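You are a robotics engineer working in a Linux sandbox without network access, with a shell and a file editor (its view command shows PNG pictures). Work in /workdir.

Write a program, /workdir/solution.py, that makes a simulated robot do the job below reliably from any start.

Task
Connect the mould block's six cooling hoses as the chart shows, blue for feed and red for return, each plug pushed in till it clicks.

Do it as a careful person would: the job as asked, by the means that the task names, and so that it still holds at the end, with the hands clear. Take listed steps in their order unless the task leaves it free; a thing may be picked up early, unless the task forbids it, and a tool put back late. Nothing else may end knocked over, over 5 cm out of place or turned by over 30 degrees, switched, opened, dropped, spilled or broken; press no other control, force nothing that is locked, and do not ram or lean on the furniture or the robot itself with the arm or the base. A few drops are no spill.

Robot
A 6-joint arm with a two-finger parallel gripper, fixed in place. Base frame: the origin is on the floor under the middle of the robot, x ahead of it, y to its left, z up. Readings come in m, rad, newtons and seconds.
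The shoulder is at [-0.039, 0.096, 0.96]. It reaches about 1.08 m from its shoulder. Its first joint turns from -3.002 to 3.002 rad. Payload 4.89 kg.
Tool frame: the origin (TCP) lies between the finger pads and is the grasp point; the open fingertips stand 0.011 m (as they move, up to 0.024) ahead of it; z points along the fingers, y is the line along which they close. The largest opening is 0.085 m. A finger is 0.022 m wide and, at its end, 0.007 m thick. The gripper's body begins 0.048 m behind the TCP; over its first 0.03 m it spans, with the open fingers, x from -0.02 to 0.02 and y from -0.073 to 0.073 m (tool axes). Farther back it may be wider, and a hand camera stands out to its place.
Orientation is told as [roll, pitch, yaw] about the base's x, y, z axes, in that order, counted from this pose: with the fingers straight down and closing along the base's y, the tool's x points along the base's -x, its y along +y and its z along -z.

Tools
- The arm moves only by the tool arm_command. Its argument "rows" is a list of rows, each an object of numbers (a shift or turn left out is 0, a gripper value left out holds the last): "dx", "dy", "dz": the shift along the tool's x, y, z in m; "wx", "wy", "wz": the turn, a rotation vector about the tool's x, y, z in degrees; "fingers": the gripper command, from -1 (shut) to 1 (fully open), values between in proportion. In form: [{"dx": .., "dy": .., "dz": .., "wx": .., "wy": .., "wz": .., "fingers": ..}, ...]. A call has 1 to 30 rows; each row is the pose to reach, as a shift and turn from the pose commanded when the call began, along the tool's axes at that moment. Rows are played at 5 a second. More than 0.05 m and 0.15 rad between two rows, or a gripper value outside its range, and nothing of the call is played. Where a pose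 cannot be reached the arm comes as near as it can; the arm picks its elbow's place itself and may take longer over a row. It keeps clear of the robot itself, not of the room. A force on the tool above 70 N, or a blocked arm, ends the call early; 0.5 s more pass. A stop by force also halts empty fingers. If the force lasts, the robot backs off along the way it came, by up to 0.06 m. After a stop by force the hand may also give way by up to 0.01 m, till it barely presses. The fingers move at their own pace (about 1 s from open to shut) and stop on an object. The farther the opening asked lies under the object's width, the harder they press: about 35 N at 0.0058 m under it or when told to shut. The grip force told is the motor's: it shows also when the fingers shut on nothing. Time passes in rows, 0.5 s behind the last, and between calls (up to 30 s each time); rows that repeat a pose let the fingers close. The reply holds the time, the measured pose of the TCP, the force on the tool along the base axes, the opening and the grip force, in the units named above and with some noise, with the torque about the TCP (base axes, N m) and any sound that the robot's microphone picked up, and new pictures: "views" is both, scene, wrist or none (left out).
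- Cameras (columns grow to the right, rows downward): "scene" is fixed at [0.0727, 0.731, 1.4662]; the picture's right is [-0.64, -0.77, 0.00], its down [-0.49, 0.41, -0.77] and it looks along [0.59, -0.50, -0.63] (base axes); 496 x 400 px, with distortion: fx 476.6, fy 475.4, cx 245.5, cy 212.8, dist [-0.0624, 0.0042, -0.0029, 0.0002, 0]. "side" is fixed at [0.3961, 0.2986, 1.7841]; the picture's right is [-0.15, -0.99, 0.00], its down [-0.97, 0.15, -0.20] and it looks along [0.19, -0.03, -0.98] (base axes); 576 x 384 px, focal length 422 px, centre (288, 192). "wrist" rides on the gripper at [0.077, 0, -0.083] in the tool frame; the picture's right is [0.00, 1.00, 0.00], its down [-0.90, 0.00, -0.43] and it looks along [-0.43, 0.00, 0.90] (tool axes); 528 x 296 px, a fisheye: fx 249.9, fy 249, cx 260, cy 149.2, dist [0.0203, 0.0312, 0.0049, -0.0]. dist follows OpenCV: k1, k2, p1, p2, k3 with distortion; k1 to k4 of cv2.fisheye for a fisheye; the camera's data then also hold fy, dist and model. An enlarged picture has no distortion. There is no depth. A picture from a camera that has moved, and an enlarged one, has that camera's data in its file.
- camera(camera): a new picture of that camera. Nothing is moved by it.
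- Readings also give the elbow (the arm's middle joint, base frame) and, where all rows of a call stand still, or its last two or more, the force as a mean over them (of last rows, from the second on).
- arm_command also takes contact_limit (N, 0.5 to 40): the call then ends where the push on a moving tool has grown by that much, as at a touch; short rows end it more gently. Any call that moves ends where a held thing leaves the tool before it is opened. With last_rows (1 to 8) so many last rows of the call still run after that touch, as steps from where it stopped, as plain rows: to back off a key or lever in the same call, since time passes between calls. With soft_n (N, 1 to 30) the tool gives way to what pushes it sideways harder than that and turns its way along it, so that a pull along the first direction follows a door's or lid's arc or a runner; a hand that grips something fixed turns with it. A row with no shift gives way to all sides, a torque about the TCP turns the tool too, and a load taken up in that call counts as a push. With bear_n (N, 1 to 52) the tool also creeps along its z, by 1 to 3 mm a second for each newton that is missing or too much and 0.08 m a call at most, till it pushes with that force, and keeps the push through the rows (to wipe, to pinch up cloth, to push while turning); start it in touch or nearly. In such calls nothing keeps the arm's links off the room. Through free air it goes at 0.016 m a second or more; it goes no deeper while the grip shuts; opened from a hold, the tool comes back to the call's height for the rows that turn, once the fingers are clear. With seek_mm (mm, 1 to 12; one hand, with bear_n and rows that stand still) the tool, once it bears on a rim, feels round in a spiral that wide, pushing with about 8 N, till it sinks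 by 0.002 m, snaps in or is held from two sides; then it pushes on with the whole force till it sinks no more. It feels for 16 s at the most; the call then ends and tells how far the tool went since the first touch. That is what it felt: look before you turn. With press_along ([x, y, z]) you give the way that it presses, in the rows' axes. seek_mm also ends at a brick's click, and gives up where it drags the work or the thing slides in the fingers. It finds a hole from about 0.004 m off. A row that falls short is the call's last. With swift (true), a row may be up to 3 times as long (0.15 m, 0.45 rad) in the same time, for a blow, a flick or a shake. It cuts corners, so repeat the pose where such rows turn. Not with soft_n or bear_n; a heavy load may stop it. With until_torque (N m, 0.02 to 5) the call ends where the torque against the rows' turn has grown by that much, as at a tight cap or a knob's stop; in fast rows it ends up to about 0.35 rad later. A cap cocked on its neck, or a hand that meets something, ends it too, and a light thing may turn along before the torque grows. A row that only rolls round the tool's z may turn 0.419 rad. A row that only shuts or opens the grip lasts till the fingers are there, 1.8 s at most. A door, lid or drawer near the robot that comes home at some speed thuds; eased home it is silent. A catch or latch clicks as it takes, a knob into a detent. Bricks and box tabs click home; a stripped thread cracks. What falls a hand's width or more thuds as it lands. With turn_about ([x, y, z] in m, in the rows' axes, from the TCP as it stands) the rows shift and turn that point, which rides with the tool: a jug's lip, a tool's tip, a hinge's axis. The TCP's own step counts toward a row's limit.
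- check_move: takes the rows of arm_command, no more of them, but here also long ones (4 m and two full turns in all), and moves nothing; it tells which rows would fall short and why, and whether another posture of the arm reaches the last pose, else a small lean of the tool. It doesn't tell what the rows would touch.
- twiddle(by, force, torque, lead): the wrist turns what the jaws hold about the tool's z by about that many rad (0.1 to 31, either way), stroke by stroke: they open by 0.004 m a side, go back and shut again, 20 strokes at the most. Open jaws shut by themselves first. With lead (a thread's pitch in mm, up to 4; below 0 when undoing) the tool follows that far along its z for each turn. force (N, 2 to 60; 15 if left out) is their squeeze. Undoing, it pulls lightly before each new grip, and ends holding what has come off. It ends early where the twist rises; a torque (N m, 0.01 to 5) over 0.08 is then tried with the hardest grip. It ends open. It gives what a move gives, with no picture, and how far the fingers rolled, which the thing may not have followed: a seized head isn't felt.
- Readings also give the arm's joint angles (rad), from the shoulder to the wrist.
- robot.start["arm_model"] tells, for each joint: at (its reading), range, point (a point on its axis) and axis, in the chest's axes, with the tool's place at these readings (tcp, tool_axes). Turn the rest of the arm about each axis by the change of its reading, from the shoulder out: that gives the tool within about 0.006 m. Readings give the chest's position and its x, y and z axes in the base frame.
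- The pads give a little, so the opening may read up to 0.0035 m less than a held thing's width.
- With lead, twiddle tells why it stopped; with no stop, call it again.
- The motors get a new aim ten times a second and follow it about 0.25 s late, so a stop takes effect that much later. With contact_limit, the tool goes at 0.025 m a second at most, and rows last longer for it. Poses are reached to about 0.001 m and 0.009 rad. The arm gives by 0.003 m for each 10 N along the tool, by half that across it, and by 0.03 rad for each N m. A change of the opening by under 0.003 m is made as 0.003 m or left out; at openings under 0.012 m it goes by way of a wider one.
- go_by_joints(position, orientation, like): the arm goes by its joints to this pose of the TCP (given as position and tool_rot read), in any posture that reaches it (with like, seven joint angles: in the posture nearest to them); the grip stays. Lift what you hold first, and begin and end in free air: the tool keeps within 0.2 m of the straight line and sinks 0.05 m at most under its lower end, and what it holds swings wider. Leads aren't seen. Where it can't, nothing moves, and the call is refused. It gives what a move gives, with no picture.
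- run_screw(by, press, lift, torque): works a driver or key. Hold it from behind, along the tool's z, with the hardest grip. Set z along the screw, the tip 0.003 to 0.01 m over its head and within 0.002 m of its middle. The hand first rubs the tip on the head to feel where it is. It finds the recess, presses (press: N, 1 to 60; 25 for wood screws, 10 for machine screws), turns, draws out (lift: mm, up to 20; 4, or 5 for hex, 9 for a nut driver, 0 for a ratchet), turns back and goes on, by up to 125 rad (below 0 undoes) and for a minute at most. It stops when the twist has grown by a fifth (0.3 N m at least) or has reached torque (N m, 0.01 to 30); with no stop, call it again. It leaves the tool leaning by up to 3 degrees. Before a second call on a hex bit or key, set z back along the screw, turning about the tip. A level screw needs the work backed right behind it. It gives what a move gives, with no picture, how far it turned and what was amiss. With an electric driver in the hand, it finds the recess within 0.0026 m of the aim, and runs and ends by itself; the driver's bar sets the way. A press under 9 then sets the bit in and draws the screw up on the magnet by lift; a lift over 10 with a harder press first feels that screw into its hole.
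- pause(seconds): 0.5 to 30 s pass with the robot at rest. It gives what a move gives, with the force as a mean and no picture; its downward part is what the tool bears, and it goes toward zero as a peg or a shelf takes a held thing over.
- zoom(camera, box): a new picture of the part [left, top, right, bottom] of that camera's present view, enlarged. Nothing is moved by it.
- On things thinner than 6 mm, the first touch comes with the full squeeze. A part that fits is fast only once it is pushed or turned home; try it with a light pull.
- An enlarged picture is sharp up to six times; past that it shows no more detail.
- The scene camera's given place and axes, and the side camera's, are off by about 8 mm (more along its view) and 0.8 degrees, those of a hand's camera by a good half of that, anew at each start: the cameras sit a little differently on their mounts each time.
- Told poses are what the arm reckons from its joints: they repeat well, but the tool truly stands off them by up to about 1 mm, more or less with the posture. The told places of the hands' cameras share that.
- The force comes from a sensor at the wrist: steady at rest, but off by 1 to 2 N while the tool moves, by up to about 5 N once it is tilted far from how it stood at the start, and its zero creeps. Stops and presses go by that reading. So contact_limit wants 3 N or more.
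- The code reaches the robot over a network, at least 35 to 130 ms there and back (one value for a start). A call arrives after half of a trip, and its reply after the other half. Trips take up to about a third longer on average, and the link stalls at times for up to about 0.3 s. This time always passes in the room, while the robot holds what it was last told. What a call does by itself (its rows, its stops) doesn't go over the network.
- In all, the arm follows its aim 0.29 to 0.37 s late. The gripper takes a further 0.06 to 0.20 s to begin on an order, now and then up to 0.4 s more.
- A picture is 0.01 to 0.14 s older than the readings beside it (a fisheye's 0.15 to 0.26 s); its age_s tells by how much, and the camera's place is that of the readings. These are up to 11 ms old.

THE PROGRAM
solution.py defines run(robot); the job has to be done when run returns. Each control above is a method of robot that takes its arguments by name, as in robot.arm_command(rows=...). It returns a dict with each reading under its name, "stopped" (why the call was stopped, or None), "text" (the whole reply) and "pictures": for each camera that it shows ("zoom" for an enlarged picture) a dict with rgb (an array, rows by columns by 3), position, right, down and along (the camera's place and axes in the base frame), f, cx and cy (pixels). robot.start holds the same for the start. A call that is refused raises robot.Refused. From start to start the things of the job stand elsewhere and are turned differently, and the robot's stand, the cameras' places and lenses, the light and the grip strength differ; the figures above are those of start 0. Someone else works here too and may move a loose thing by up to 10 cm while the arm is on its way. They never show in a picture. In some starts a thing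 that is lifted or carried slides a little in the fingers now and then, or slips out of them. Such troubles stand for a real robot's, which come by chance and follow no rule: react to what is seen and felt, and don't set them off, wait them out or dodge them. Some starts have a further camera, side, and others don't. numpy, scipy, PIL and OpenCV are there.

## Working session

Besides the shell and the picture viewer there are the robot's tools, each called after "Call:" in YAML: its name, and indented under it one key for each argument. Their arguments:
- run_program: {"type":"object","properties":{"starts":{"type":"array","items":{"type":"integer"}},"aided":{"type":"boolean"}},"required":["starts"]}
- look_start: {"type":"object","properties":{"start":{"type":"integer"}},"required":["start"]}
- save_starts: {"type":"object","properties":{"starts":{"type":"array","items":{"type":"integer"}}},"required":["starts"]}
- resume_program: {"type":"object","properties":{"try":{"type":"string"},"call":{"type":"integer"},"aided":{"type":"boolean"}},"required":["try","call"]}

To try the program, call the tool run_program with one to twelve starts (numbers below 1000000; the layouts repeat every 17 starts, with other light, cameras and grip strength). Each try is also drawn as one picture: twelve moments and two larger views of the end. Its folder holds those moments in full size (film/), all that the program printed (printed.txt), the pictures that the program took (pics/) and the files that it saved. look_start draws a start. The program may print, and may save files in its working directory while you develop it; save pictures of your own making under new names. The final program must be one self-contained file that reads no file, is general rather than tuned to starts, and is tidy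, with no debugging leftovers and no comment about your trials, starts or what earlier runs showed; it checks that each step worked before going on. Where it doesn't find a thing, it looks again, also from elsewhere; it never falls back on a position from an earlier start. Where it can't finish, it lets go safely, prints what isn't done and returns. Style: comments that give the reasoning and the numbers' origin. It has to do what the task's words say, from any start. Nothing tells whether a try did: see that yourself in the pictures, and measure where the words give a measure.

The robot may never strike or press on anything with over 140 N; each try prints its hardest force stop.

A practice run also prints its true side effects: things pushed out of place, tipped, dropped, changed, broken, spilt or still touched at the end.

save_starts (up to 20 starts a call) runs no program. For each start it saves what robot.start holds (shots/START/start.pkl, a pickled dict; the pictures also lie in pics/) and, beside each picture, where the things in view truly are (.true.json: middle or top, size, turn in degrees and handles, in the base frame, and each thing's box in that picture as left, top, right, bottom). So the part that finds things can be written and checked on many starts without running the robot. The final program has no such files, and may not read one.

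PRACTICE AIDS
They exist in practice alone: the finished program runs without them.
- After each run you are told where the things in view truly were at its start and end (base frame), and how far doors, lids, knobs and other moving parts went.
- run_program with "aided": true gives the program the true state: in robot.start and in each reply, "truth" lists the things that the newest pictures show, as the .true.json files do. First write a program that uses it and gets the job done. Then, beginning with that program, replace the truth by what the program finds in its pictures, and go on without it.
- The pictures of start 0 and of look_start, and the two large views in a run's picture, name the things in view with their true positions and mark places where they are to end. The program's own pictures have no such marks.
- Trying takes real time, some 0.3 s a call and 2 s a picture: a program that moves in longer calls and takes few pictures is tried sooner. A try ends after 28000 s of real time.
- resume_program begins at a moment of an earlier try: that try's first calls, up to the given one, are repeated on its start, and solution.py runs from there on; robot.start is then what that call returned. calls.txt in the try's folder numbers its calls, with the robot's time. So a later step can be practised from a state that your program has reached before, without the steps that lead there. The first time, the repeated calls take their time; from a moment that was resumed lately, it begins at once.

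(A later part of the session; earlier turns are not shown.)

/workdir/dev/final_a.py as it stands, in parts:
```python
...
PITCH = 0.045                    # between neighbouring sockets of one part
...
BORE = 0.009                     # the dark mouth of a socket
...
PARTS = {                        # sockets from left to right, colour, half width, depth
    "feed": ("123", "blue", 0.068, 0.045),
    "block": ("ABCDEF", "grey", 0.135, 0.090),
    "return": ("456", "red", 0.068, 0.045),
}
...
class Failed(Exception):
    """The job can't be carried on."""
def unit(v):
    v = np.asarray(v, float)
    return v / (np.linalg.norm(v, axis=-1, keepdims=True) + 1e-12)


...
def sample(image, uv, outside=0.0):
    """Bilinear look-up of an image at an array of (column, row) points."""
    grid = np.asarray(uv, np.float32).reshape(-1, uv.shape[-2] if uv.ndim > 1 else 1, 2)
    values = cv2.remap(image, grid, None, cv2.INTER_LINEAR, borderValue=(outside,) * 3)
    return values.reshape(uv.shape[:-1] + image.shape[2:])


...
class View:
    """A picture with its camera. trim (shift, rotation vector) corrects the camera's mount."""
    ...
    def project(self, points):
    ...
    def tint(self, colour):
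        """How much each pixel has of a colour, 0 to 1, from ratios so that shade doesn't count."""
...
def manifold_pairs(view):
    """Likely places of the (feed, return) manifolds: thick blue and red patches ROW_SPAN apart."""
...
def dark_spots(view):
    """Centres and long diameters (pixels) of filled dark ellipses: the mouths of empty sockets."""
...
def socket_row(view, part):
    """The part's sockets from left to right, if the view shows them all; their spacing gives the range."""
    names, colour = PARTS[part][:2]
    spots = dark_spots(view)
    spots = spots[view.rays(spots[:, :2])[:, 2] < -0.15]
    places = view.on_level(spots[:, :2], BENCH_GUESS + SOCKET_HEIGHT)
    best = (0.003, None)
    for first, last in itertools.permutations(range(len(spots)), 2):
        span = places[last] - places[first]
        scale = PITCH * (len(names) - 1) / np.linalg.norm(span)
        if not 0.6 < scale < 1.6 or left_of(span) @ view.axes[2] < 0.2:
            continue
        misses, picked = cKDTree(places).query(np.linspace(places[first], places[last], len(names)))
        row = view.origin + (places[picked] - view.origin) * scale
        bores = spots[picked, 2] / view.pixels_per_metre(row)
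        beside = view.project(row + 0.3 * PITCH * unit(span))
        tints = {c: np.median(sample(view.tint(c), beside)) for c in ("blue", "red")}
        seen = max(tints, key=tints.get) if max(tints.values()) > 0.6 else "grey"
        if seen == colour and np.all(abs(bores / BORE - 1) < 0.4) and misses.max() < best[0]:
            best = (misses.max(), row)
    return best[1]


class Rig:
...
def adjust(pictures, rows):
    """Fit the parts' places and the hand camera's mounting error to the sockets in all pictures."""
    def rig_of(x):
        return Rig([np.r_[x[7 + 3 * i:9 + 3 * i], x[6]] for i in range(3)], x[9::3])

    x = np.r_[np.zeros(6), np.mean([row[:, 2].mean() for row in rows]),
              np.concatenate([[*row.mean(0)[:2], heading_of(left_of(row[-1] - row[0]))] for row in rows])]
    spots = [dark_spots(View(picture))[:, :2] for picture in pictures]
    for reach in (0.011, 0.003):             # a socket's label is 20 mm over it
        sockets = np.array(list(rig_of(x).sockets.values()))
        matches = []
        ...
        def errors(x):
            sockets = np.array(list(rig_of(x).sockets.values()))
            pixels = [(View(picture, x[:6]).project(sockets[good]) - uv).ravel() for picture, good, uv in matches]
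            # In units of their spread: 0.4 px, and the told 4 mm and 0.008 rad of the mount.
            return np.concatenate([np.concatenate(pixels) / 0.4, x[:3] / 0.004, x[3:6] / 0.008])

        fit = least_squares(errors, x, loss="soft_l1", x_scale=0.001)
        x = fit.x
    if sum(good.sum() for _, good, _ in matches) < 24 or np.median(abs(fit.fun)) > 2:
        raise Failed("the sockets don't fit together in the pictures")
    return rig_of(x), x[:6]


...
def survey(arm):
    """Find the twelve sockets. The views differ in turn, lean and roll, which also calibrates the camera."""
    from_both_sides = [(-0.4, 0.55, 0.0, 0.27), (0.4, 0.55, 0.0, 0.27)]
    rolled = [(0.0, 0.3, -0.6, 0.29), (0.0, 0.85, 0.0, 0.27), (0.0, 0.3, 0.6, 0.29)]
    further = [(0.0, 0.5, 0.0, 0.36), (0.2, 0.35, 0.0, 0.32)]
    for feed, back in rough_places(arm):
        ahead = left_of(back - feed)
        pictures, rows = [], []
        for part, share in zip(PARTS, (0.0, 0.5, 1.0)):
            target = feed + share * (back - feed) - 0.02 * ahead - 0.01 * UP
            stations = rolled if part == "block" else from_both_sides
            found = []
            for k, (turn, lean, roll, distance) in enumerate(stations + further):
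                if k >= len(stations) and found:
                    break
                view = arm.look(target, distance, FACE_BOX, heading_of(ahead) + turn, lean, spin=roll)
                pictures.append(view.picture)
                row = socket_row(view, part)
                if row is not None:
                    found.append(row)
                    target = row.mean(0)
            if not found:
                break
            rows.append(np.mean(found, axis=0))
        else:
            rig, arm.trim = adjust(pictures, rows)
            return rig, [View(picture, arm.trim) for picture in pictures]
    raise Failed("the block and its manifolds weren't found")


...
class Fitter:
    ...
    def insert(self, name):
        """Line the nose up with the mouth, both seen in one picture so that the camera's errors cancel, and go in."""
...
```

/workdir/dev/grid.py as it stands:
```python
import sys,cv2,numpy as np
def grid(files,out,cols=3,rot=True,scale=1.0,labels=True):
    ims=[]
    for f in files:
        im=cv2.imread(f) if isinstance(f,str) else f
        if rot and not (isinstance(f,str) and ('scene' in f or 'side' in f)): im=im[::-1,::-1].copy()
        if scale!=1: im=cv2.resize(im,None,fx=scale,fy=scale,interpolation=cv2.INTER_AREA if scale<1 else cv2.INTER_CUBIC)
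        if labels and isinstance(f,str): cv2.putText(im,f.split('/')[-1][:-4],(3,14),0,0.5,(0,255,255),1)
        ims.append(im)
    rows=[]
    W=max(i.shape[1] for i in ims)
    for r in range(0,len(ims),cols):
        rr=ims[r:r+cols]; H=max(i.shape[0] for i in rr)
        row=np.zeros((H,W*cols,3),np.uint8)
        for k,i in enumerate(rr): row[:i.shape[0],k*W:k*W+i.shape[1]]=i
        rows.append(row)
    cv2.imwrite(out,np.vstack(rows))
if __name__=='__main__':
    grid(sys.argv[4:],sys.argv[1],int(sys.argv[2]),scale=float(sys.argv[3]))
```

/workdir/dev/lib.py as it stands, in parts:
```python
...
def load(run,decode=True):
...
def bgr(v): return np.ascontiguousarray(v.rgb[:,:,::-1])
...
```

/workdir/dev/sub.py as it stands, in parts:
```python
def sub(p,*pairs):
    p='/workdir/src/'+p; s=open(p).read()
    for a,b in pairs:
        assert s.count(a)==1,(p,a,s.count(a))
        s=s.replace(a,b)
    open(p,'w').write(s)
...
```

Call:
run_program:
  starts: [200,201,202,203,204,205,206,207,208,209,210,211]
  aided: false

```text
start 200: the program ran to its end; ended at 967 s after 416 calls; force stops 0; side effects: none; picture: runs/028_start200/film.png
truly, at the start (base frame, m): blue hose middle [0.473, 0.462, 0.745]; blue hose plug middle [0.571, 0.504, 0.748], turned 100.0 degrees; blue hose plug middle [0.579, 0.455, 0.748], turned 100.0 degrees; blue hose middle [0.464, 0.33, 0.748]; blue hose plug middle [0.559, 0.379, 0.749], turned 104.0 degrees; blue hose plug middle [0.57, 0.334, 0.748], turned 106.0 degrees; blue hose middle [0.489, 0.317, 0.754]; blue hose plug middle [0.519, 0.218, 0.749], turned -156.0 degrees; blue hose plug middle [0.495, 0.218, 0.75], turned 171.0 degrees; red hose middle [0.534, 0.154, 0.745]; red hose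 plug middle [0.635, 0.185, 0.748], turned 94.0 degrees; red hose plug middle [0.638, 0.135, 0.748], turned 94.0 degrees; red hose middle [0.472, 0.068, 0.745]; red hose plug middle [0.577, 0.079, 0.748], turned 83.0 degrees; red hose plug middle [0.571, 0.029, 0.748], turned 82.0 degrees; red hose middle [0.479, -0.023, 0.745]
truly, at the end (base frame, m): blue hose middle [0.603, 0.364, 0.777]; blue hose plug middle [0.697, 0.464, 0.788], turned 92.0 degrees; blue hose plug middle [0.691, 0.264, 0.788], turned 89.0 degrees; blue hose middle [0.59, 0.345, 0.789]; blue hose plug middle [0.69, 0.308, 0.788], turned -89.0 degrees; blue hose plug middle [0.697, 0.375, 0.788], turned -90.0 degrees; blue hose middle [0.603, 0.32, 0.785]; blue hose plug middle [0.692, 0.219, 0.788], turned -91.0 degrees; blue hose plug middle [0.697, 0.419, 0.788], turned -88.0 degrees; red hose middle [0.594, 0.035, 0.78]; red hose plug middle [0.696, 0.083, 0.788], turned 92.0 degrees; red hose plug middle [0.697, -0.01, 0.788], turned 90.0 degrees; red hose middle [0.609, 0.058, 0.775]; red hose plug middle [0.693, 0.172, 0.788], turned 94.0 degrees; red hose plug middle [0.697, -0.054, 0.788], turned 88.0 degrees; red hose middle [0.594, 0.079, 0.778]
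All six hoses are connected as the chart shows.

start 201: the program ran to its end; ended at 849 s after 374 calls; force stops 0; side effects: none; picture: runs/028_start201/film.png
truly, at the start (base frame, m): blue hose middle [0.617, 0.58, 0.745]; blue hose plug middle [0.723, 0.583, 0.748], turned 78.0 degrees; blue hose plug middle [0.713, 0.534, 0.748], turned 78.0 degrees; blue hose middle [0.558, 0.44, 0.745]; blue hose plug middle [0.663, 0.424, 0.748], turned 68.0 degrees; blue hose plug middle [0.644, 0.377, 0.748], turned 68.0 degrees; blue hose middle [0.615, 0.341, 0.745]; blue hose plug middle [0.722, 0.338, 0.748], turned 75.0 degrees; blue hose plug middle [0.709, 0.29, 0.748], turned 75.0 degrees; red hose middle [0.638, 0.211, 0.745]; red hose plug middle [0.741, 0.24, 0.748], turned 92.0 degrees; red hose plug middle [0.743, 0.19, 0.748], turned 92.0 degrees; red hose middle [0.65, 0.081, 0.745]; red hose plug middle [0.747, 0.125, 0.748], turned 101.0 degrees; red hose plug middle [0.757, 0.076, 0.748], turned 101.0 degrees; red hose middle [0.593, -0.02, 0.745]
truly, at the end (base frame, m): blue hose middle [0.697, 0.393, 0.782]; blue hose plug middle [0.797, 0.425, 0.788], turned 90.0 degrees; blue hose plug middle [0.805, 0.371, 0.788], turned 93.0 degrees; blue hose middle [0.71, 0.417, 0.775]; blue hose plug middle [0.797, 0.515, 0.788], turned 92.0 degrees; blue hose plug middle [0.807, 0.326, 0.788], turned 92.0 degrees; blue hose middle [0.711, 0.371, 0.778]; blue hose plug middle [0.797, 0.47, 0.788], turned 91.0 degrees; blue hose plug middle [0.81, 0.281, 0.788], turned 92.0 degrees; red hose middle [0.706, 0.098, 0.78]; red hose plug middle [0.818, 0.146, 0.788], turned 94.0 degrees; red hose plug middle [0.797, 0.04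, 0.788], turned 90.0 degrees; red hose middle [0.722, 0.116, 0.775]; red hose plug middle [0.813, 0.235, 0.788], turned 96.0 degrees; red hose plug middle [0.797, -0.004, 0.788], turned 88.0 degrees; red hose middle [0.705, 0.143, 0.778]
All six hoses are connected as the chart shows.

start 202: the program ran to its end; ended at 875 s after 399 calls; force stops 0; side effects: none; picture: runs/028_start202/film.png
truly, at the start (base frame, m): blue hose middle [0.588, 0.501, 0.747]; blue hose plug middle [0.627, 0.6, 0.755], turned 146.0 degrees; blue hose plug middle [0.668, 0.571, 0.749], turned 145.0 degrees; blue hose middle [0.641, 0.573, 0.745]; blue hose plug middle [0.745, 0.593, 0.748], turned 87.0 degrees; blue hose plug middle [0.743, 0.543, 0.748], turned 88.0 degrees; blue hose middle [0.626, 0.371, 0.745]; blue hose plug middle [0.714, 0.43, 0.748], turned 110.0 degrees; blue hose plug middle [0.732, 0.383, 0.748], turned 110.0 degrees; red hose middle [0.642, 0.272, 0.745]; red hose plug middle [0.731, 0.328, 0.748], turned 108.0 degrees; red hose plug middle [0.748, 0.281, 0.748], turned 109.0 degrees; red hose middle [0.58, 0.19, 0.745]; red hose plug middle [0.683, 0.199, 0.748], turned 82.0 degrees; red hose plug middle [0.682, 0.167, 0.748], turned 90.0 degrees; red hose middle [0.576, 0.091, 0.745]
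truly, at the end (base frame, m): blue hose middle [0.706, 0.473, 0.777]; blue hose plug middle [0.797, 0.569, 0.788], turned 92.0 degrees; blue hose plug middle [0.8, 0.377, 0.788], turned 87.0 degrees; blue hose middle [0.695, 0.496, 0.781]; blue hose plug middle [0.797, 0.525, 0.788], turned 90.0 degrees; blue hose plug middle [0.801, 0.466, 0.788], turned 89.0 degrees; blue hose middle [0.707, 0.517, 0.773]; blue hose plug middle [0.797, 0.614, 0.788], turned 92.0 degrees; blue hose plug middle [0.8, 0.422, 0.788], turned 87.0 degrees; red hose middle [0.714, 0.213, 0.775]; red hose plug middle [0.799, 0.33, 0.788], turned 92.0 degrees; red hose plug middle [0.797, 0.096, 0.788], turned 88.0 degrees; red hose middle [0.696, 0.236, 0.778]; red hose plug middle [0.799, 0.286, 0.788], turned 91.0 degrees; red hose plug middle [0.797, 0.185, 0.788], turned 90.0 degrees; red hose middle [0.696, 0.191, 0.781]
All six hoses are connected as the chart shows.

start 203: the program ran to its end; ended at 835 s after 376 calls; force stops 0; side effects: none; picture: runs/028_start203/film.png
truly, at the start (base frame, m): blue hose middle [0.571, 0.667, 0.745]; blue hose plug middle [0.678, 0.662, 0.748], turned 74.0 degrees; blue hose plug middle [0.664, 0.614, 0.748], turned 74.0 degrees; blue hose middle [0.557, 0.477, 0.745]; blue hose plug middle [0.647, 0.533, 0.748], turned 108.0 degrees; blue hose plug middle [0.663, 0.486, 0.748], turned 109.0 degrees; blue hose middle [0.617, 0.404, 0.745]; blue hose plug middle [0.722, 0.42, 0.748], turned 85.0 degrees; blue hose plug middle [0.718, 0.37, 0.748], turned 85.0 degrees; red hose middle [0.554, 0.286, 0.745]; red hose plug middle [0.647, 0.335, 0.748], turned 104.0 degrees; red hose plug middle [0.662, 0.287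, 0.748], turned 104.0 degrees; red hose middle [0.514, 0.204, 0.745]; red hose plug middle [0.616, 0.223, 0.748], turned 87.0 degrees; red hose plug middle [0.618, 0.192, 0.748], turned 97.0 degrees; red hose middle [0.594, 0.039, 0.745]
truly, at the end (base frame, m): blue hose middle [0.65, 0.489, 0.782]; blue hose plug middle [0.747, 0.525, 0.788], turned 90.0 degrees; blue hose plug middle [0.76, 0.471, 0.788], turned 95.0 degrees; blue hose middle [0.663, 0.514, 0.775]; blue hose plug middle [0.747, 0.614, 0.788], turned 92.0 degrees; blue hose plug middle [0.764, 0.426, 0.788], turned 93.0 degrees; blue hose middle [0.665, 0.469, 0.778]; blue hose plug middle [0.747, 0.57, 0.788], turned 91.0 degrees; blue hose plug middle [0.768, 0.382, 0.788], turned 93.0 degrees; red hose middle [0.663, 0.201, 0.781]; red hose plug middle [0.78, 0.246, 0.788], turned 95.0 degrees; red hose plug middle [0.747, 0.14, 0.788], turned 90.0 degrees; red hose middle [0.661, 0.245, 0.777]; red hose plug middle [0.776, 0.291, 0.788], turned 96.0 degrees; red hose plug middle [0.747, 0.185, 0.788], turned 89.0 degrees; red hose middle [0.677, 0.216, 0.775]
All six hoses are connected as the chart shows.

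start 204: the program ran to its end; ended at 913 s after 407 calls; force stops 0; side effects: none; picture: runs/028_start204/film.png
truly, at the start (base frame, m): blue hose middle [0.558, 0.585, 0.745]; blue hose plug middle [0.662, 0.564, 0.748], turned 65.0 degrees; blue hose plug middle [0.641, 0.519, 0.748], turned 65.0 degrees; blue hose middle [0.575, 0.426, 0.745]; blue hose plug middle [0.682, 0.426, 0.748], turned 77.0 degrees; blue hose plug middle [0.67, 0.377, 0.748], turned 77.0 degrees; blue hose middle [0.564, 0.278, 0.745]; blue hose plug middle [0.657, 0.33, 0.748], turned 106.0 degrees; blue hose plug middle [0.671, 0.282, 0.748], turned 106.0 degrees; red hose middle [0.586, 0.205, 0.747]; red hose plug middle [0.688, 0.232, 0.748], turned 91.0 degrees; red hose plug middle [0.69, 0.182, 0.749], turned 91.0 degrees; red hose middle [0.581, 0.143, 0.748]; red hose plug middle [0.675, 0.102, 0.749], turned 54.0 degrees; red hose plug middle [0.661, 0.076, 0.748], turned 63.0 degrees; red hose middle [0.595, -0.042, 0.745]
truly, at the end (base frame, m): blue hose middle [0.64, 0.402, 0.782]; blue hose plug middle [0.747, 0.425, 0.788], turned 90.0 degrees; blue hose plug middle [0.74, 0.375, 0.788], turned 91.0 degrees; blue hose middle [0.651, 0.424, 0.774]; blue hose plug middle [0.747, 0.514, 0.788], turned 91.0 degrees; blue hose plug middle [0.741, 0.331, 0.788], turned 90.0 degrees; blue hose middle [0.651, 0.378, 0.776]; blue hose plug middle [0.747, 0.469, 0.788], turned 91.0 degrees; blue hose plug middle [0.742, 0.286, 0.788], turned 89.0 degrees; red hose middle [0.663, 0.116, 0.776]; red hose plug middle [0.743, 0.239, 0.788], turned 94.0 degrees; red hose plug middle [0.747, -0.004, 0.788], turned 88.0 degrees; red hose middle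 [0.644, 0.093, 0.786]; red hose plug middle [0.747, 0.04, 0.788], turned -90.0 degrees; red hose plug middle [0.745, 0.15, 0.788], turned -88.0 degrees; red hose middle [0.644, 0.138, 0.78]
All six hoses are connected as the chart shows.

start 205: the program ran to its end; ended at 741 s after 355 calls; force stops 0; side effects: none; picture: runs/028_start205/film.png
truly, at the start (base frame, m): blue hose middle [0.617, 0.415, 0.745]; blue hose plug middle [0.724, 0.411, 0.748], turned 74.0 degrees; blue hose plug middle [0.71, 0.363, 0.748], turned 75.0 degrees; blue hose middle [0.733, 0.319, 0.745]; blue hose plug middle [0.829, 0.366, 0.748], turned 103.0 degrees; blue hose plug middle [0.84, 0.317, 0.748], turned 103.0 degrees; blue hose middle [0.713, 0.185, 0.745]; blue hose plug middle [0.813, 0.223, 0.748], turned 97.0 degrees; blue hose plug middle [0.82, 0.173, 0.748], turned 98.0 degrees; red hose middle [0.73, 0.076, 0.745]; red hose plug middle [0.825, 0.123, 0.748], turned 102.0 degrees; red hose plug middle [0.836, 0.074, 0.748], turned 103.0 degrees; red hose middle [0.662, -0.016, 0.745]; red hose plug middle [0.76, 0.024, 0.748], turned 99.0 degrees; red hose plug middle [0.768, -0.026, 0.748], turned 99.0 degrees; red hose middle [0.663, -0.094, 0.745]
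truly, at the end (base frame, m): blue hose middle [0.802, 0.291, 0.781]; blue hose plug middle [0.897, 0.325, 0.788], turned 90.0 degrees; blue hose plug middle [0.913, 0.264, 0.788], turned 86.0 degrees; blue hose middle [0.812, 0.315, 0.774]; blue hose plug middle [0.897, 0.414, 0.788], turned 92.0 degrees; blue hose plug middle [0.91, 0.219, 0.788], turned 85.0 degrees; blue hose middle [0.81, 0.272, 0.777]; blue hose plug middle [0.897, 0.369, 0.788], turned 92.0 degrees; blue hose plug middle [0.907, 0.174, 0.788], turned 84.0 degrees; red hose middle [0.817, 0.014, 0.775]; red hose plug middle [0.904, 0.128, 0.788], turned 89.0 degrees; red hose plug middle [0.897, -0.104, 0.788], turned 88.0 degrees; red hose middle [0.797, 0.038, 0.778]; red hose plug middle [0.902, 0.083, 0.788], turned 88.0 degrees; red hose plug middle [0.897, -0.015, 0.788], turned 90.0 degrees; red hose middle [0.796, -0.008, 0.781]
All six hoses are connected as the chart shows.

start 206: the program ran to its end; ended at 38 s after 28 calls; force stops 0; side effects: none; picture: runs/028_start206/film.png
truly, at the start (base frame, m): blue hose middle [0.644, 0.447, 0.745]; blue hose plug middle [0.744, 0.483, 0.748], turned 96.0 degrees; blue hose plug middle [0.749, 0.433, 0.748], turned 96.0 degrees; blue hose middle [0.66, 0.35, 0.745]; blue hose plug middle [0.765, 0.369, 0.748], turned 87.0 degrees; blue hose plug middle [0.762, 0.319, 0.748], turned 87.0 degrees; blue hose middle [0.745, 0.246, 0.748]; blue hose plug middle [0.84, 0.287, 0.748], turned 101.0 degrees; blue hose plug middle [0.85, 0.255, 0.748], turned 106.0 degrees; red hose middle [0.773, 0.195, 0.748]; red hose plug middle [0.877, 0.173, 0.749], turned 65.0 degrees; red hose plug middle [0.855,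 0.128, 0.748], turned 65.0 degrees; red hose middle [0.717, 0.081, 0.745]; red hose plug middle [0.823, 0.072, 0.748], turned 72.0 degrees; red hose plug middle [0.807, 0.025, 0.748], turned 72.0 degrees; red hose middle [0.646, -0.086, 0.745]
truly, at the end (base frame, m): blue hose middle [0.644, 0.447, 0.745]; blue hose plug middle [0.744, 0.483, 0.748], turned 96.0 degrees; blue hose plug middle [0.749, 0.433, 0.748], turned 96.0 degrees; blue hose middle [0.66, 0.35, 0.745]; blue hose plug middle [0.765, 0.369, 0.748], turned 87.0 degrees; blue hose plug middle [0.762, 0.319, 0.748], turned 87.0 degrees; blue hose middle [0.745, 0.246, 0.748]; blue hose plug middle [0.84, 0.287, 0.748], turned 101.0 degrees; blue hose plug middle [0.85, 0.255, 0.748], turned 106.0 degrees; red hose middle [0.773, 0.195, 0.748]; red hose plug middle [0.877, 0.173, 0.749], turned 65.0 degrees; red hose plug middle [0.855, 0.128, 0.748], turned 65.0 degrees; red hose middle [0.717, 0.081, 0.745]; red hose plug middle [0.823, 0.072, 0.748], turned 72.0 degrees; red hose plug middle [0.807, 0.025, 0.748], turned 72.0 degrees; red hose middle [0.646, -0.086, 0.745]
Not done: no hose is connected, because the chart couldn't be read.

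start 207: the program ran to its end; ended at 1138 s after 560 calls; force stops 0; side effects: none; picture: runs/028_start207/film.png
truly, at the start (base frame, m): blue hose middle [0.696, 0.544, 0.745]; blue hose plug middle [0.802, 0.533, 0.748], turned 70.0 degrees; blue hose plug middle [0.786, 0.486, 0.748], turned 70.0 degrees; blue hose middle [0.706, 0.423, 0.745]; blue hose plug middle [0.807, 0.391, 0.748], turned 59.0 degrees; blue hose plug middle [0.782, 0.348, 0.748], turned 59.0 degrees; blue hose middle [0.704, 0.32, 0.745]; blue hose plug middle [0.807, 0.292, 0.748], turned 61.0 degrees; blue hose plug middle [0.783, 0.248, 0.748], turned 61.0 degrees; red hose middle [0.623, 0.123, 0.745]; red hose plug middle [0.713, 0.182, 0.748], turned 111.0 degrees; red hose plug middle [0.726, 0.138, 0.748], turned 112.0 degrees; red hose middle [0.642, -0.018, 0.756]; red hose plug middle [0.694, 0.067, 0.75], turned -20.0 degrees; red hose plug middle [0.717, 0.047, 0.749], turned -55.0 degrees; red hose middle [0.707, -0.005, 0.745]
truly, at the end (base frame, m): blue hose middle [0.755, 0.321, 0.777]; blue hose plug middle [0.847, 0.419, 0.788], turned 91.0 degrees; blue hose plug middle [0.848, 0.227, 0.788], turned 92.0 degrees; blue hose middle [0.754, 0.367, 0.774]; blue hose plug middle [0.847, 0.465, 0.788], turned 91.0 degrees; blue hose plug middle [0.845, 0.272, 0.788], turned 92.0 degrees; blue hose middle [0.741, 0.35, 0.782]; blue hose plug middle [0.847, 0.375, 0.788], turned 90.0 degrees; blue hose plug middle [0.842, 0.316, 0.788], turned 93.0 degrees; red hose middle [0.764, 0.062, 0.776]; red hose plug middle [0.851, 0.18, 0.788], turned 97.0 degrees; red hose plug middle [0.847, -0.054, 0.788], turned 88.0 degrees; red hose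 middle [0.749, 0.086, 0.779]; red hose plug middle [0.847, 0.035, 0.787], turned -91.0 degrees; red hose plug middle [0.854, 0.136, 0.788], turned -86.0 degrees; red hose middle [0.751, 0.032, 0.786]
All six hoses are connected as the chart shows.

start 208: the program ran to its end; ended at 846 s after 399 calls; force stops 0; side effects: none; picture: runs/028_start208/film.png
truly, at the start (base frame, m): blue hose middle [0.72, 0.589, 0.749]; blue hose plug middle [0.821, 0.587, 0.75], turned -83.0 degrees; blue hose plug middle [0.817, 0.559, 0.749], turned -115.0 degrees; blue hose middle [0.67, 0.446, 0.745]; blue hose plug middle [0.776, 0.451, 0.748], turned 79.0 degrees; blue hose plug middle [0.767, 0.396, 0.748], turned 76.0 degrees; blue hose middle [0.68, 0.348, 0.745]; blue hose plug middle [0.783, 0.322, 0.748], turned 62.0 degrees; blue hose plug middle [0.76, 0.277, 0.748], turned 62.0 degrees; red hose middle [0.675, 0.207, 0.745]; red hose plug middle [0.781, 0.216, 0.748], turned 81.0 degrees; red hose plug middle [0.773, 0.166, 0.748], turned 81.0 degrees; red hose middle [0.683, 0.085, 0.745]; red hose plug middle [0.785, 0.116, 0.748], turned 93.0 degrees; red hose plug middle [0.787, 0.066, 0.748], turned 93.0 degrees; red hose middle [0.672, -0.002, 0.745]
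truly, at the end (base frame, m): blue hose middle [0.743, 0.397, 0.787]; blue hose plug middle [0.847, 0.368, 0.788], turned -91.0 degrees; blue hose plug middle [0.847, 0.425, 0.788], turned -90.0 degrees; blue hose middle [0.754, 0.419, 0.776]; blue hose plug middle [0.847, 0.514, 0.788], turned 92.0 degrees; blue hose plug middle [0.847, 0.323, 0.788], turned 88.0 degrees; blue hose middle [0.754, 0.373, 0.779]; blue hose plug middle [0.847, 0.469, 0.788], turned 92.0 degrees; blue hose plug middle [0.847, 0.278, 0.788], turned 88.0 degrees; red hose middle [0.763, 0.113, 0.776]; red hose plug middle [0.847, 0.231, 0.788], turned 93.0 degrees; red hose plug middle [0.847, -0.004, 0.788], turned 88.0 degrees; red hose middle [0.745, 0.091, 0.786]; red hose plug middle [0.847, 0.04, 0.788], turned -90.0 degrees; red hose plug middle [0.847, 0.142, 0.788], turned -89.0 degrees; red hose middle [0.745, 0.136, 0.78]
All six hoses are connected as the chart shows.

start 209: the program ran to its end; ended at 840 s after 374 calls; force stops 0; side effects: none; picture: runs/028_start209/film.png
truly, at the start (base frame, m): blue hose middle [0.644, 0.473, 0.745]; blue hose plug middle [0.75, 0.457, 0.748], turned 68.0 degrees; blue hose plug middle [0.731, 0.411, 0.748], turned 68.0 degrees; blue hose middle [0.643, 0.36, 0.745]; blue hose plug middle [0.749, 0.358, 0.748], turned 76.0 degrees; blue hose plug middle [0.737, 0.31, 0.748], turned 76.0 degrees; blue hose middle [0.62, 0.197, 0.745]; blue hose plug middle [0.721, 0.23, 0.748], turned 95.0 degrees; blue hose plug middle [0.725, 0.18, 0.748], turned 95.0 degrees; red hose middle [0.607, 0.113, 0.745]; red hose plug middle [0.711, 0.133, 0.748], turned 87.0 degrees; red hose plug middle [0.709,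 0.083, 0.748], turned 88.0 degrees; red hose middle [0.654, -0.027, 0.745]; red hose plug middle [0.739, 0.037, 0.748], turned 114.0 degrees; red hose plug middle [0.759, -0.009, 0.748], turned 114.0 degrees; red hose middle [0.603, -0.105, 0.745]
truly, at the end (base frame, m): blue hose middle [0.697, 0.294, 0.781]; blue hose plug middle [0.797, 0.325, 0.788], turned 90.0 degrees; blue hose plug middle [0.804, 0.269, 0.788], turned 92.0 degrees; blue hose middle [0.709, 0.317, 0.775]; blue hose plug middle [0.797, 0.415, 0.788], turned 92.0 degrees; blue hose plug middle [0.805, 0.224, 0.788], turned 90.0 degrees; blue hose middle [0.709, 0.271, 0.778]; blue hose plug middle [0.797, 0.37, 0.788], turned 92.0 degrees; blue hose plug middle [0.806, 0.179, 0.788], turned 90.0 degrees; red hose middle [0.702, -0.005, 0.781]; red hose plug middle [0.81, 0.044, 0.788], turned 92.0 degrees; red hose plug middle [0.797, -0.06, 0.788], turned 90.0 degrees; red hose middle [0.719, 0.016, 0.775]; red hose plug middle [0.807, 0.133, 0.788], turned 94.0 degrees; red hose plug middle [0.797, -0.104, 0.788], turned 87.0 degrees; red hose middle [0.701, 0.04, 0.777]
All six hoses are connected as the chart shows.

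start 210: the program ran to its end; ended at 890 s after 403 calls; force stops 0; side effects: none; picture: runs/028_start210/film.png
truly, at the start (base frame, m): blue hose middle [0.532, 0.628, 0.745]; blue hose plug middle [0.638, 0.624, 0.748], turned 74.0 degrees; blue hose plug middle [0.625, 0.575, 0.748], turned 74.0 degrees; blue hose middle [0.567, 0.462, 0.745]; blue hose plug middle [0.652, 0.525, 0.748], turned 113.0 degrees; blue hose plug middle [0.673, 0.476, 0.748], turned 111.0 degrees; blue hose middle [0.6, 0.398, 0.747]; blue hose plug middle [0.706, 0.402, 0.749], turned 79.0 degrees; blue hose plug middle [0.699, 0.36, 0.748], turned 83.0 degrees; red hose middle [0.543, 0.334, 0.745]; red hose plug middle [0.649, 0.33, 0.748], turned 74.0 degrees; red hose plug middle [0.635, 0.281, 0.748], turned 74.0 degrees; red hose middle [0.593, 0.176, 0.753]; red hose plug middle [0.69, 0.213, 0.749], turned 97.0 degrees; red hose plug middle [0.698, 0.182, 0.748], turned 105.0 degrees; red hose middle [0.529, 0.131, 0.747]
truly, at the end (base frame, m): blue hose middle [0.656, 0.472, 0.778]; blue hose plug middle [0.747, 0.569, 0.788], turned 92.0 degrees; blue hose plug middle [0.751, 0.381, 0.788], turned 93.0 degrees; blue hose middle [0.641, 0.495, 0.783]; blue hose plug middle [0.747, 0.525, 0.788], turned 90.0 degrees; blue hose plug middle [0.743, 0.469, 0.788], turned 96.0 degrees; blue hose middle [0.655, 0.518, 0.776]; blue hose plug middle [0.747, 0.614, 0.788], turned 92.0 degrees; blue hose plug middle [0.747, 0.425, 0.788], turned 94.0 degrees; red hose middle [0.668, 0.214, 0.775]; red hose plug middle [0.756, 0.334, 0.788], turned 98.0 degrees; red hose plug middle [0.747, 0.096, 0.788], turned 88.0 degrees; red hose middle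 [0.654, 0.195, 0.781]; red hose plug middle [0.764, 0.245, 0.788], turned 96.0 degrees; red hose plug middle [0.747, 0.14, 0.788], turned 90.0 degrees; red hose middle [0.652, 0.239, 0.778]
All six hoses are connected as the chart shows.

start 211: the program ran to its end; ended at 1182 s after 505 calls; force stops 0; side effects: none; picture: runs/028_start211/film.png
truly, at the start (base frame, m): blue hose middle [0.608, 0.624, 0.745]; blue hose plug middle [0.714, 0.627, 0.748], turned 78.0 degrees; blue hose plug middle [0.704, 0.578, 0.748], turned 78.0 degrees; blue hose middle [0.657, 0.464, 0.745]; blue hose plug middle [0.746, 0.521, 0.748], turned 108.0 degrees; blue hose plug middle [0.763, 0.474, 0.748], turned 109.0 degrees; blue hose middle [0.673, 0.466, 0.752]; blue hose plug middle [0.736, 0.384, 0.749], turned 26.0 degrees; blue hose plug middle [0.717, 0.371, 0.749], turned 37.0 degrees; red hose middle [0.619, 0.274, 0.745]; red hose plug middle [0.71, 0.329, 0.748], turned 107.0 degrees; red hose plug middle [0.725, 0.281, 0.748], turned 108.0 degrees; red hose middle [0.653, 0.188, 0.745]; red hose plug middle [0.752, 0.228, 0.748], turned 98.0 degrees; red hose plug middle [0.759, 0.178, 0.748], turned 99.0 degrees; red hose middle [0.591, 0.102, 0.745]
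truly, at the end (base frame, m): blue hose middle [0.705, 0.519, 0.775]; blue hose plug middle [0.797, 0.614, 0.788], turned 92.0 degrees; blue hose plug middle [0.797, 0.423, 0.788], turned 88.0 degrees; blue hose middle [0.693, 0.497, 0.781]; blue hose plug middle [0.797, 0.525, 0.788], turned 90.0 degrees; blue hose plug middle [0.797, 0.467, 0.788], turned 90.0 degrees; blue hose middle [0.704, 0.474, 0.777]; blue hose plug middle [0.797, 0.57, 0.788], turned 91.0 degrees; blue hose plug middle [0.797, 0.378, 0.788], turned 88.0 degrees; red hose middle [0.695, 0.191, 0.786]; red hose plug middle [0.797, 0.14, 0.788], turned -90.0 degrees; red hose plug middle [0.797, 0.242, 0.788], turned -89.0 degrees; red hose middle [0.713, 0.213, 0.776]; red hose plug middle [0.797, 0.332, 0.788], turned 93.0 degrees; red hose plug middle [0.797, 0.096, 0.788], turned 88.0 degrees; red hose middle [0.695, 0.236, 0.78]
All six hoses are connected as the chart shows.
```

```bash
cd /workdir; ls runs/028_start206/pics | tr '\n' ' '; cat runs/028_start206/pics/$(ls runs/028_start206/pics | grep zoom | grep json | head -1); python3 - <<'EOF'
import sys,glob,cv2
sys.path.insert(0,'dev')
from grid import grid
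f=sorted(glob.glob('runs/028_start206/pics/*zoom*.png'))
grid([cv2.resize(cv2.imread(p),None,fx=0.7,fy=0.7,interpolation=cv2.INTER_AREA) for p in (f[0],f[2],f[3],f[5],f[7],f[8])],'view/g.png',3,rot=False)
EOF
```

```text
000_scene.json 000_scene.png 000_side.json 000_side.png 000_wrist.json 000_wrist.png 002_zoom.json 002_zoom.png 005_zoom.json 005_zoom.png 007_zoom.json 007_zoom.png 010_zoom.json 010_zoom.png 012_zoom.json 012_zoom.png 015_zoom.json 015_zoom.png 017_zoom.json 017_zoom.png 020_zoom.json 020_zoom.png 022_zoom.json 022_zoom.png 024_zoom.json 024_zoom.png 027_zoom.json 027_zoom.png 029_zoom.json 029_zoom.png 032_zoom.json 032_zoom.png 034_zoom.json 034_zoom.png {"position": [0.7077, 0.4945, 0.9413], "right": [0.395, 0.9186, 0.0008], "down": [0.4999, -0.2157, 0.8387], "along": [0.7707, -0.331, -0.5446], "f": 413.5, "cx": 260.2, "cy": 369.0, "age_s": 0.234}
```

View /workdir/view/g.png

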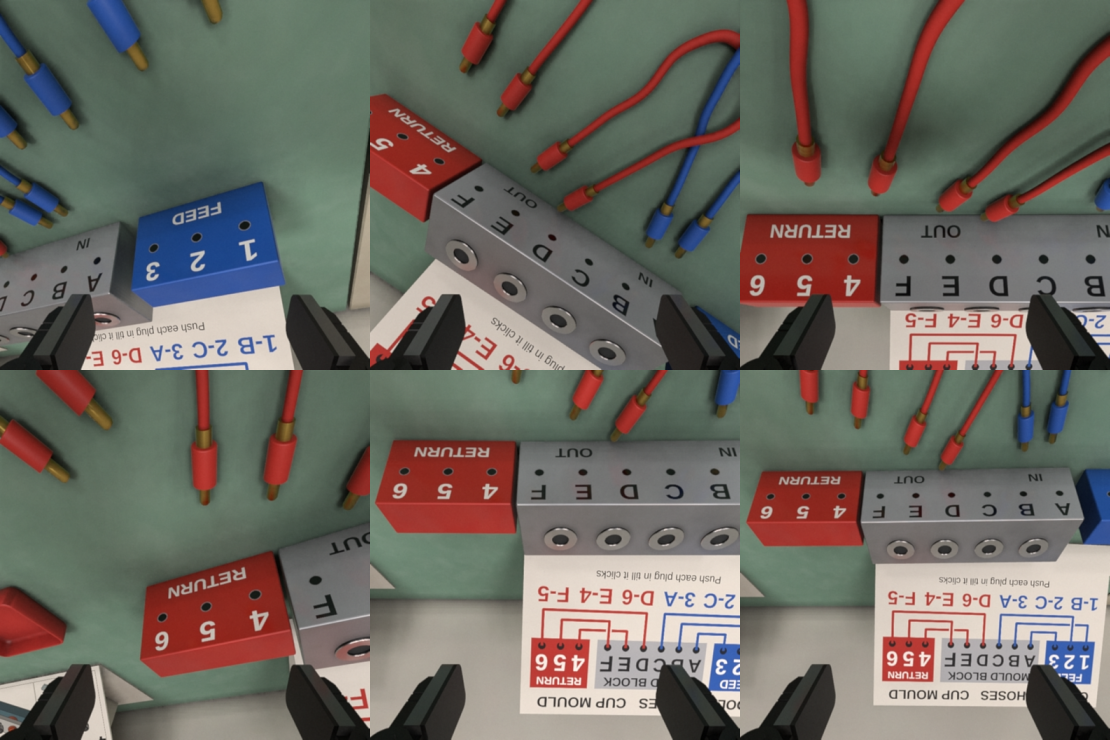

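```bash
cd /workdir && cat > /tmp/t.py <<'EOF'
exec(open('/workdir/dev/lib.py').read())
import json
def pic(p):
    P=json.load(open(p[:-4]+'.json')); P['rgb']=cv2.imread(p)[:,:,::-1].copy(); return P
Z=[pic(p) for p in sorted(glob.glob('runs/028_start206/pics/*zoom*.png'))]
for c in ('scene','side'): print(c,manifold_pairs(View(pic(f'runs/028_start206/pics/000_{c}.png'))))
rows={}
ims=[]
for P,part in zip(Z,['feed']*2+['block']*3+['return']*2):
    v=View(P); r=socket_row(v,part); print(part,None if r is None else np.round(r,3).tolist())
    if r is not None: rows.setdefault(part,[]).append(r)
    im=bgr(v)
    for u,w,d in dark_spots(v): cv2.circle(im,(int(u),int(w)),10,(0,255,255),1)
    if r is not None:
        for u,w in v.project(r): cv2.circle(im,(int(u),int(w)),14,(0,255,0),1)
    if part=='block': ims.append(cv2.resize(im,None,fx=0.8,fy=0.8))
rig,trim=adjust(Z[:7],[np.mean(r,0) for r in rows.values()]); print(rig.middles,trim)
grid(ims,'view/g.png',3,rot=False)
EOF
python3 /tmp/t.py
```

```text
scene [(array([0.9357, 0.4057, 0.803 ]), array([ 0.9344, -0.0339,  0.803 ]))]
side [(array([0.9311, 0.4195, 0.803 ]), array([ 0.9403, -0.0258,  0.803 ]))]
feed [[0.912, 0.467, 0.778], [0.911, 0.421, 0.778], [0.911, 0.377, 0.778]]
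feed [[0.908, 0.469, 0.778], [0.908, 0.424, 0.778], [0.908, 0.379, 0.778]]
block [[0.902, 0.217, 0.781], [0.902, 0.173, 0.781], [0.902, 0.128, 0.781], [0.903, 0.084, 0.781], [0.902, 0.036, 0.781], [0.902, -0.008, 0.781]]
block [[0.909, 0.176, 0.78], [0.909, 0.132, 0.78], [0.909, 0.087, 0.78], [0.908, 0.039, 0.78], [0.907, -0.005, 0.78], [0.907, -0.049, 0.78]]
block [[0.905, 0.224, 0.784], [0.905, 0.179, 0.784], [0.906, 0.135, 0.784], [0.906, 0.09, 0.784], [0.905, 0.042, 0.784], [0.905, -0.001, 0.784]]
return [[0.912, 0.037, 0.778], [0.911, -0.008, 0.778], [0.911, -0.053, 0.778]]
return [[0.908, 0.039, 0.778], [0.908, -0.006, 0.778], [0.908, -0.051, 0.778]]
{'feed': array([0.9064, 0.4197, 0.7894]), 'block': array([0.9054, 0.1024, 0.7894]), 'return': array([ 0.9065, -0.0102,  0.7894])} [ 0.001  -0.0058  0.0072  0.0074  0.0091  0.0047]
```

View /workdir/view/g.png

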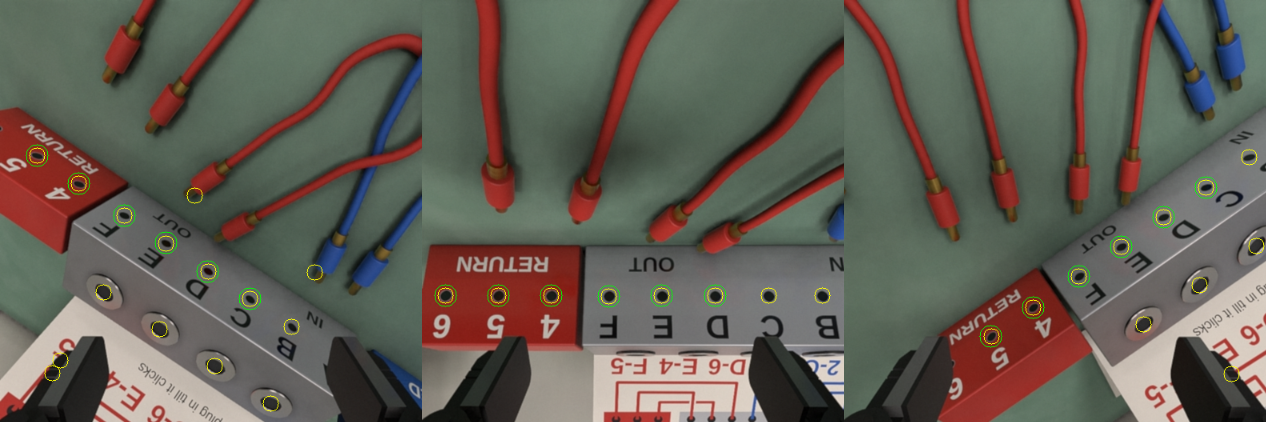

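```bash
cd /workdir && cat > /tmp/e.py <<'EOF'
exec(open('/workdir/dev/sub.py').read())
sub('c_rig.py',
('''        beside = view.project(row + 0.3 * PITCH * unit(span))
        tints = {c: np.median(sample(view.tint(c), beside)) for c in ("blue", "red")}
        seen = max(tints, key=tints.get) if max(tints.values()) > 0.6 else "grey"
        if seen == colour and np.all(abs(bores / BORE - 1) < 0.4) and misses.max() < best[0]:
''','''        # The next part's sockets may carry the row on at the same pitch, so every one has to lie in the right colour.
        beside = view.project(row[:, None] + np.outer([-0.25, 0.25], PITCH * unit(span)))
        painted = all(np.all((sample(view.tint(c), beside).mean(1) > 0.6) == (c == colour)) for c in ("blue", "red"))
        if painted and np.all(abs(bores / BORE - 1) < 0.4) and misses.max() < best[0]:
'''),
('''    """Fit the parts' places and the hand camera's mounting error to the sockets in all pictures."""
''','''    """Fit the parts' places and the hand camera's mounting error to the sockets in all pictures; None if they don't."""
'''.replace('''Fit the parts' places and the hand camera's mounting error to the sockets in all pictures; None if they don't.''',
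 '''The rig and the hand camera's mounting error that fit the sockets in all pictures, or None.''')),
('''    if sum(good.sum() for _, good, _ in matches) < 24 or np.median(abs(fit.fun)) > 2:
        raise Failed("the sockets don't fit together in the pictures")
    return rig_of(x), x[:6]
''','''    rig = rig_of(x)
    # Each socket is seen twice or more, to a pixel, and the parts stand side by side rather than in one another.
    fits = sum(good.sum() for _, good, _ in matches) >= 2 * len(sockets) and np.median(abs(fit.fun)) < 2
    apart = all(math.dist(rig.middle, rig.middles[part]) > PARTS["block"][2] + PARTS[part][2] - 0.01
                for part in ("feed", "return"))
    return (rig, x[:6]) if fits and apart else None
'''),
('''        else:
            rig, arm.trim = adjust(pictures, rows)
            return rig, [View(picture, arm.trim) for picture in pictures]
''','''        fit = adjust(pictures, rows) if len(rows) == len(PARTS) else None
        if fit:
            rig, arm.trim = fit
            return rig, [View(picture, arm.trim) for picture in pictures]
'''))
EOF
python3 /tmp/e.py && cat > dev/t_survey.py <<'EOF'
exec(open('/workdir/dev/lib.py').read())
import json,collections
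def pic(p):
    P=json.load(open(p[:-4]+'.json')); P['rgb']=cv2.imread(p)[:,:,::-1].copy(); return P
old={}; exec(open('/workdir/dev/final_a.py').read(),old)
C=collections.Counter(); gaps=[]
for d in sorted(glob.glob('runs/02[0145678]_*')):
    if d[5:8]=='027': continue
    Z=[pic(p) for p in sorted(glob.glob(d+'/pics/*zoom*.png'))[:7]]
    if len(Z)<7: print(d,'few'); continue
    rows={}; s=''
    for P,part in zip(Z,['feed']*2+['block']*3+['return']*2):
        r,o=socket_row(View(P),part),old['socket_row'](old['View'](P),part)
        k='same' if (r is None and o is None) or (r is not None and o is not None and np.allclose(r,o)) else 'lost' if r is None else 'new' if o is None else 'other'
        C[part,k,r is not None]+=1; s+=k[0]
        if r is not None: rows.setdefault(part,[]).append(r)
    fit=adjust(Z,[np.mean(r,0) for r in rows.values()]) if len(rows)==3 else None
    if fit: gaps+=[math.dist(fit[0].middle,fit[0].middles[p]) for p in('feed','return')]
    if s!='s'*7 or not fit: print(d,s,bool(fit))
print(C,len(gaps)//2,min(gaps),max(gaps))
EOF
python3 dev/t_survey.py; python3 dev/build.py --final && python3 dev/lint.py
```

```text
runs/020_start30 sssosss True
runs/028_start206 sslllss False
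Counter({('block', 'same', True): 149, ('feed', 'same', True): 110, ('return', 'same', True): 110, ('block', 'same', False): 12, ('block', 'lost', False): 3, ('block', 'other', True): 1}) 54 0.20586734459481643 0.22419267641472126
1667 lines
unused top ['run']
unused methods []
unused attrs set()
undefined ['stride']
leftovers []
0 long 0
```

View /workdir/runs/028_start207/film.png

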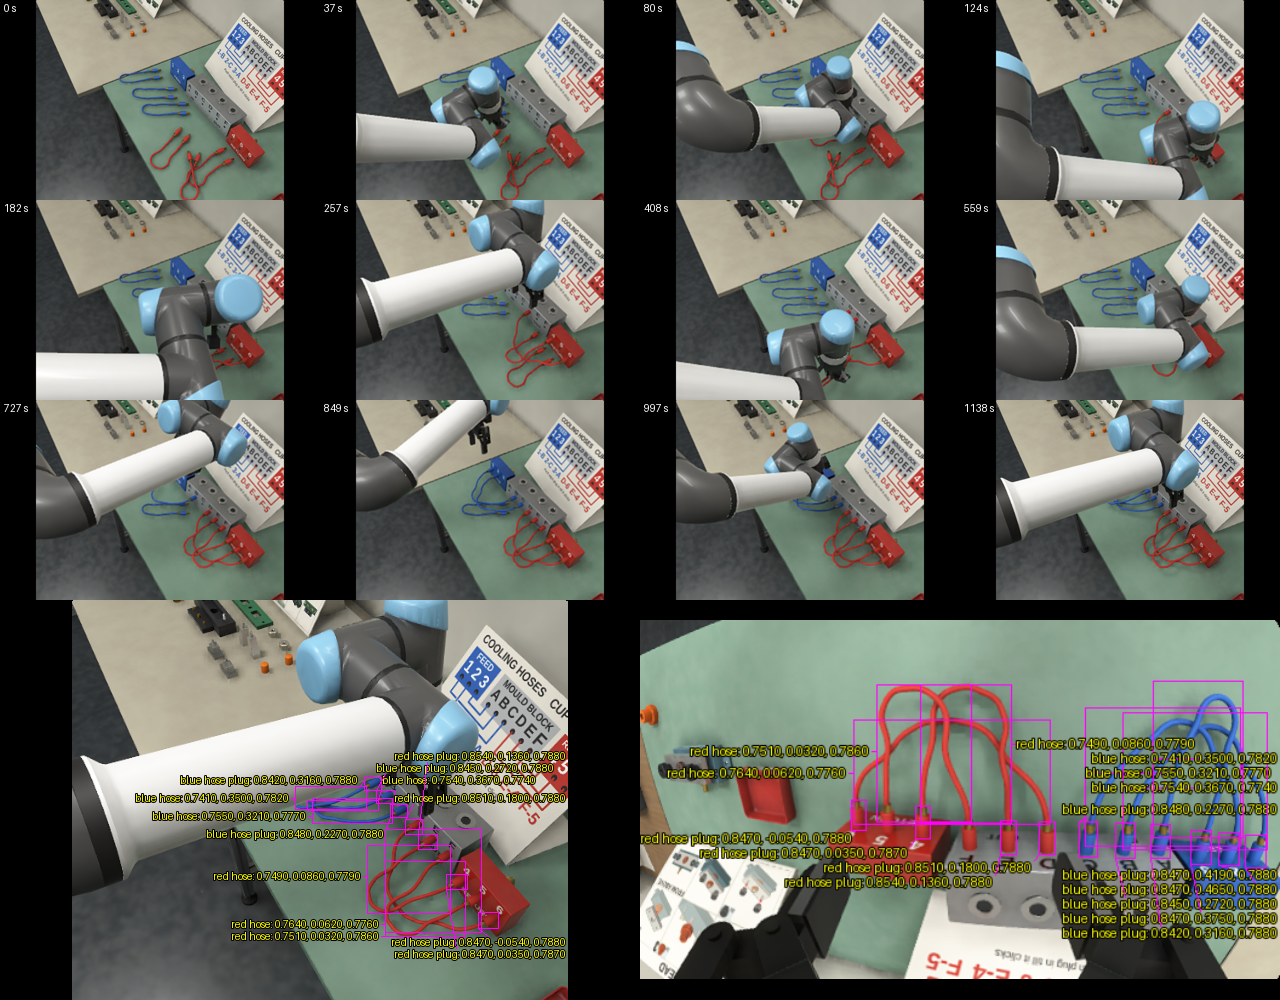

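```bash
cd /workdir && cp solution.py dev/final_b.py && md5sum solution.py
```

```text
cfcd3161b0dff5adffccd8f0a55dbd6d  solution.py
```

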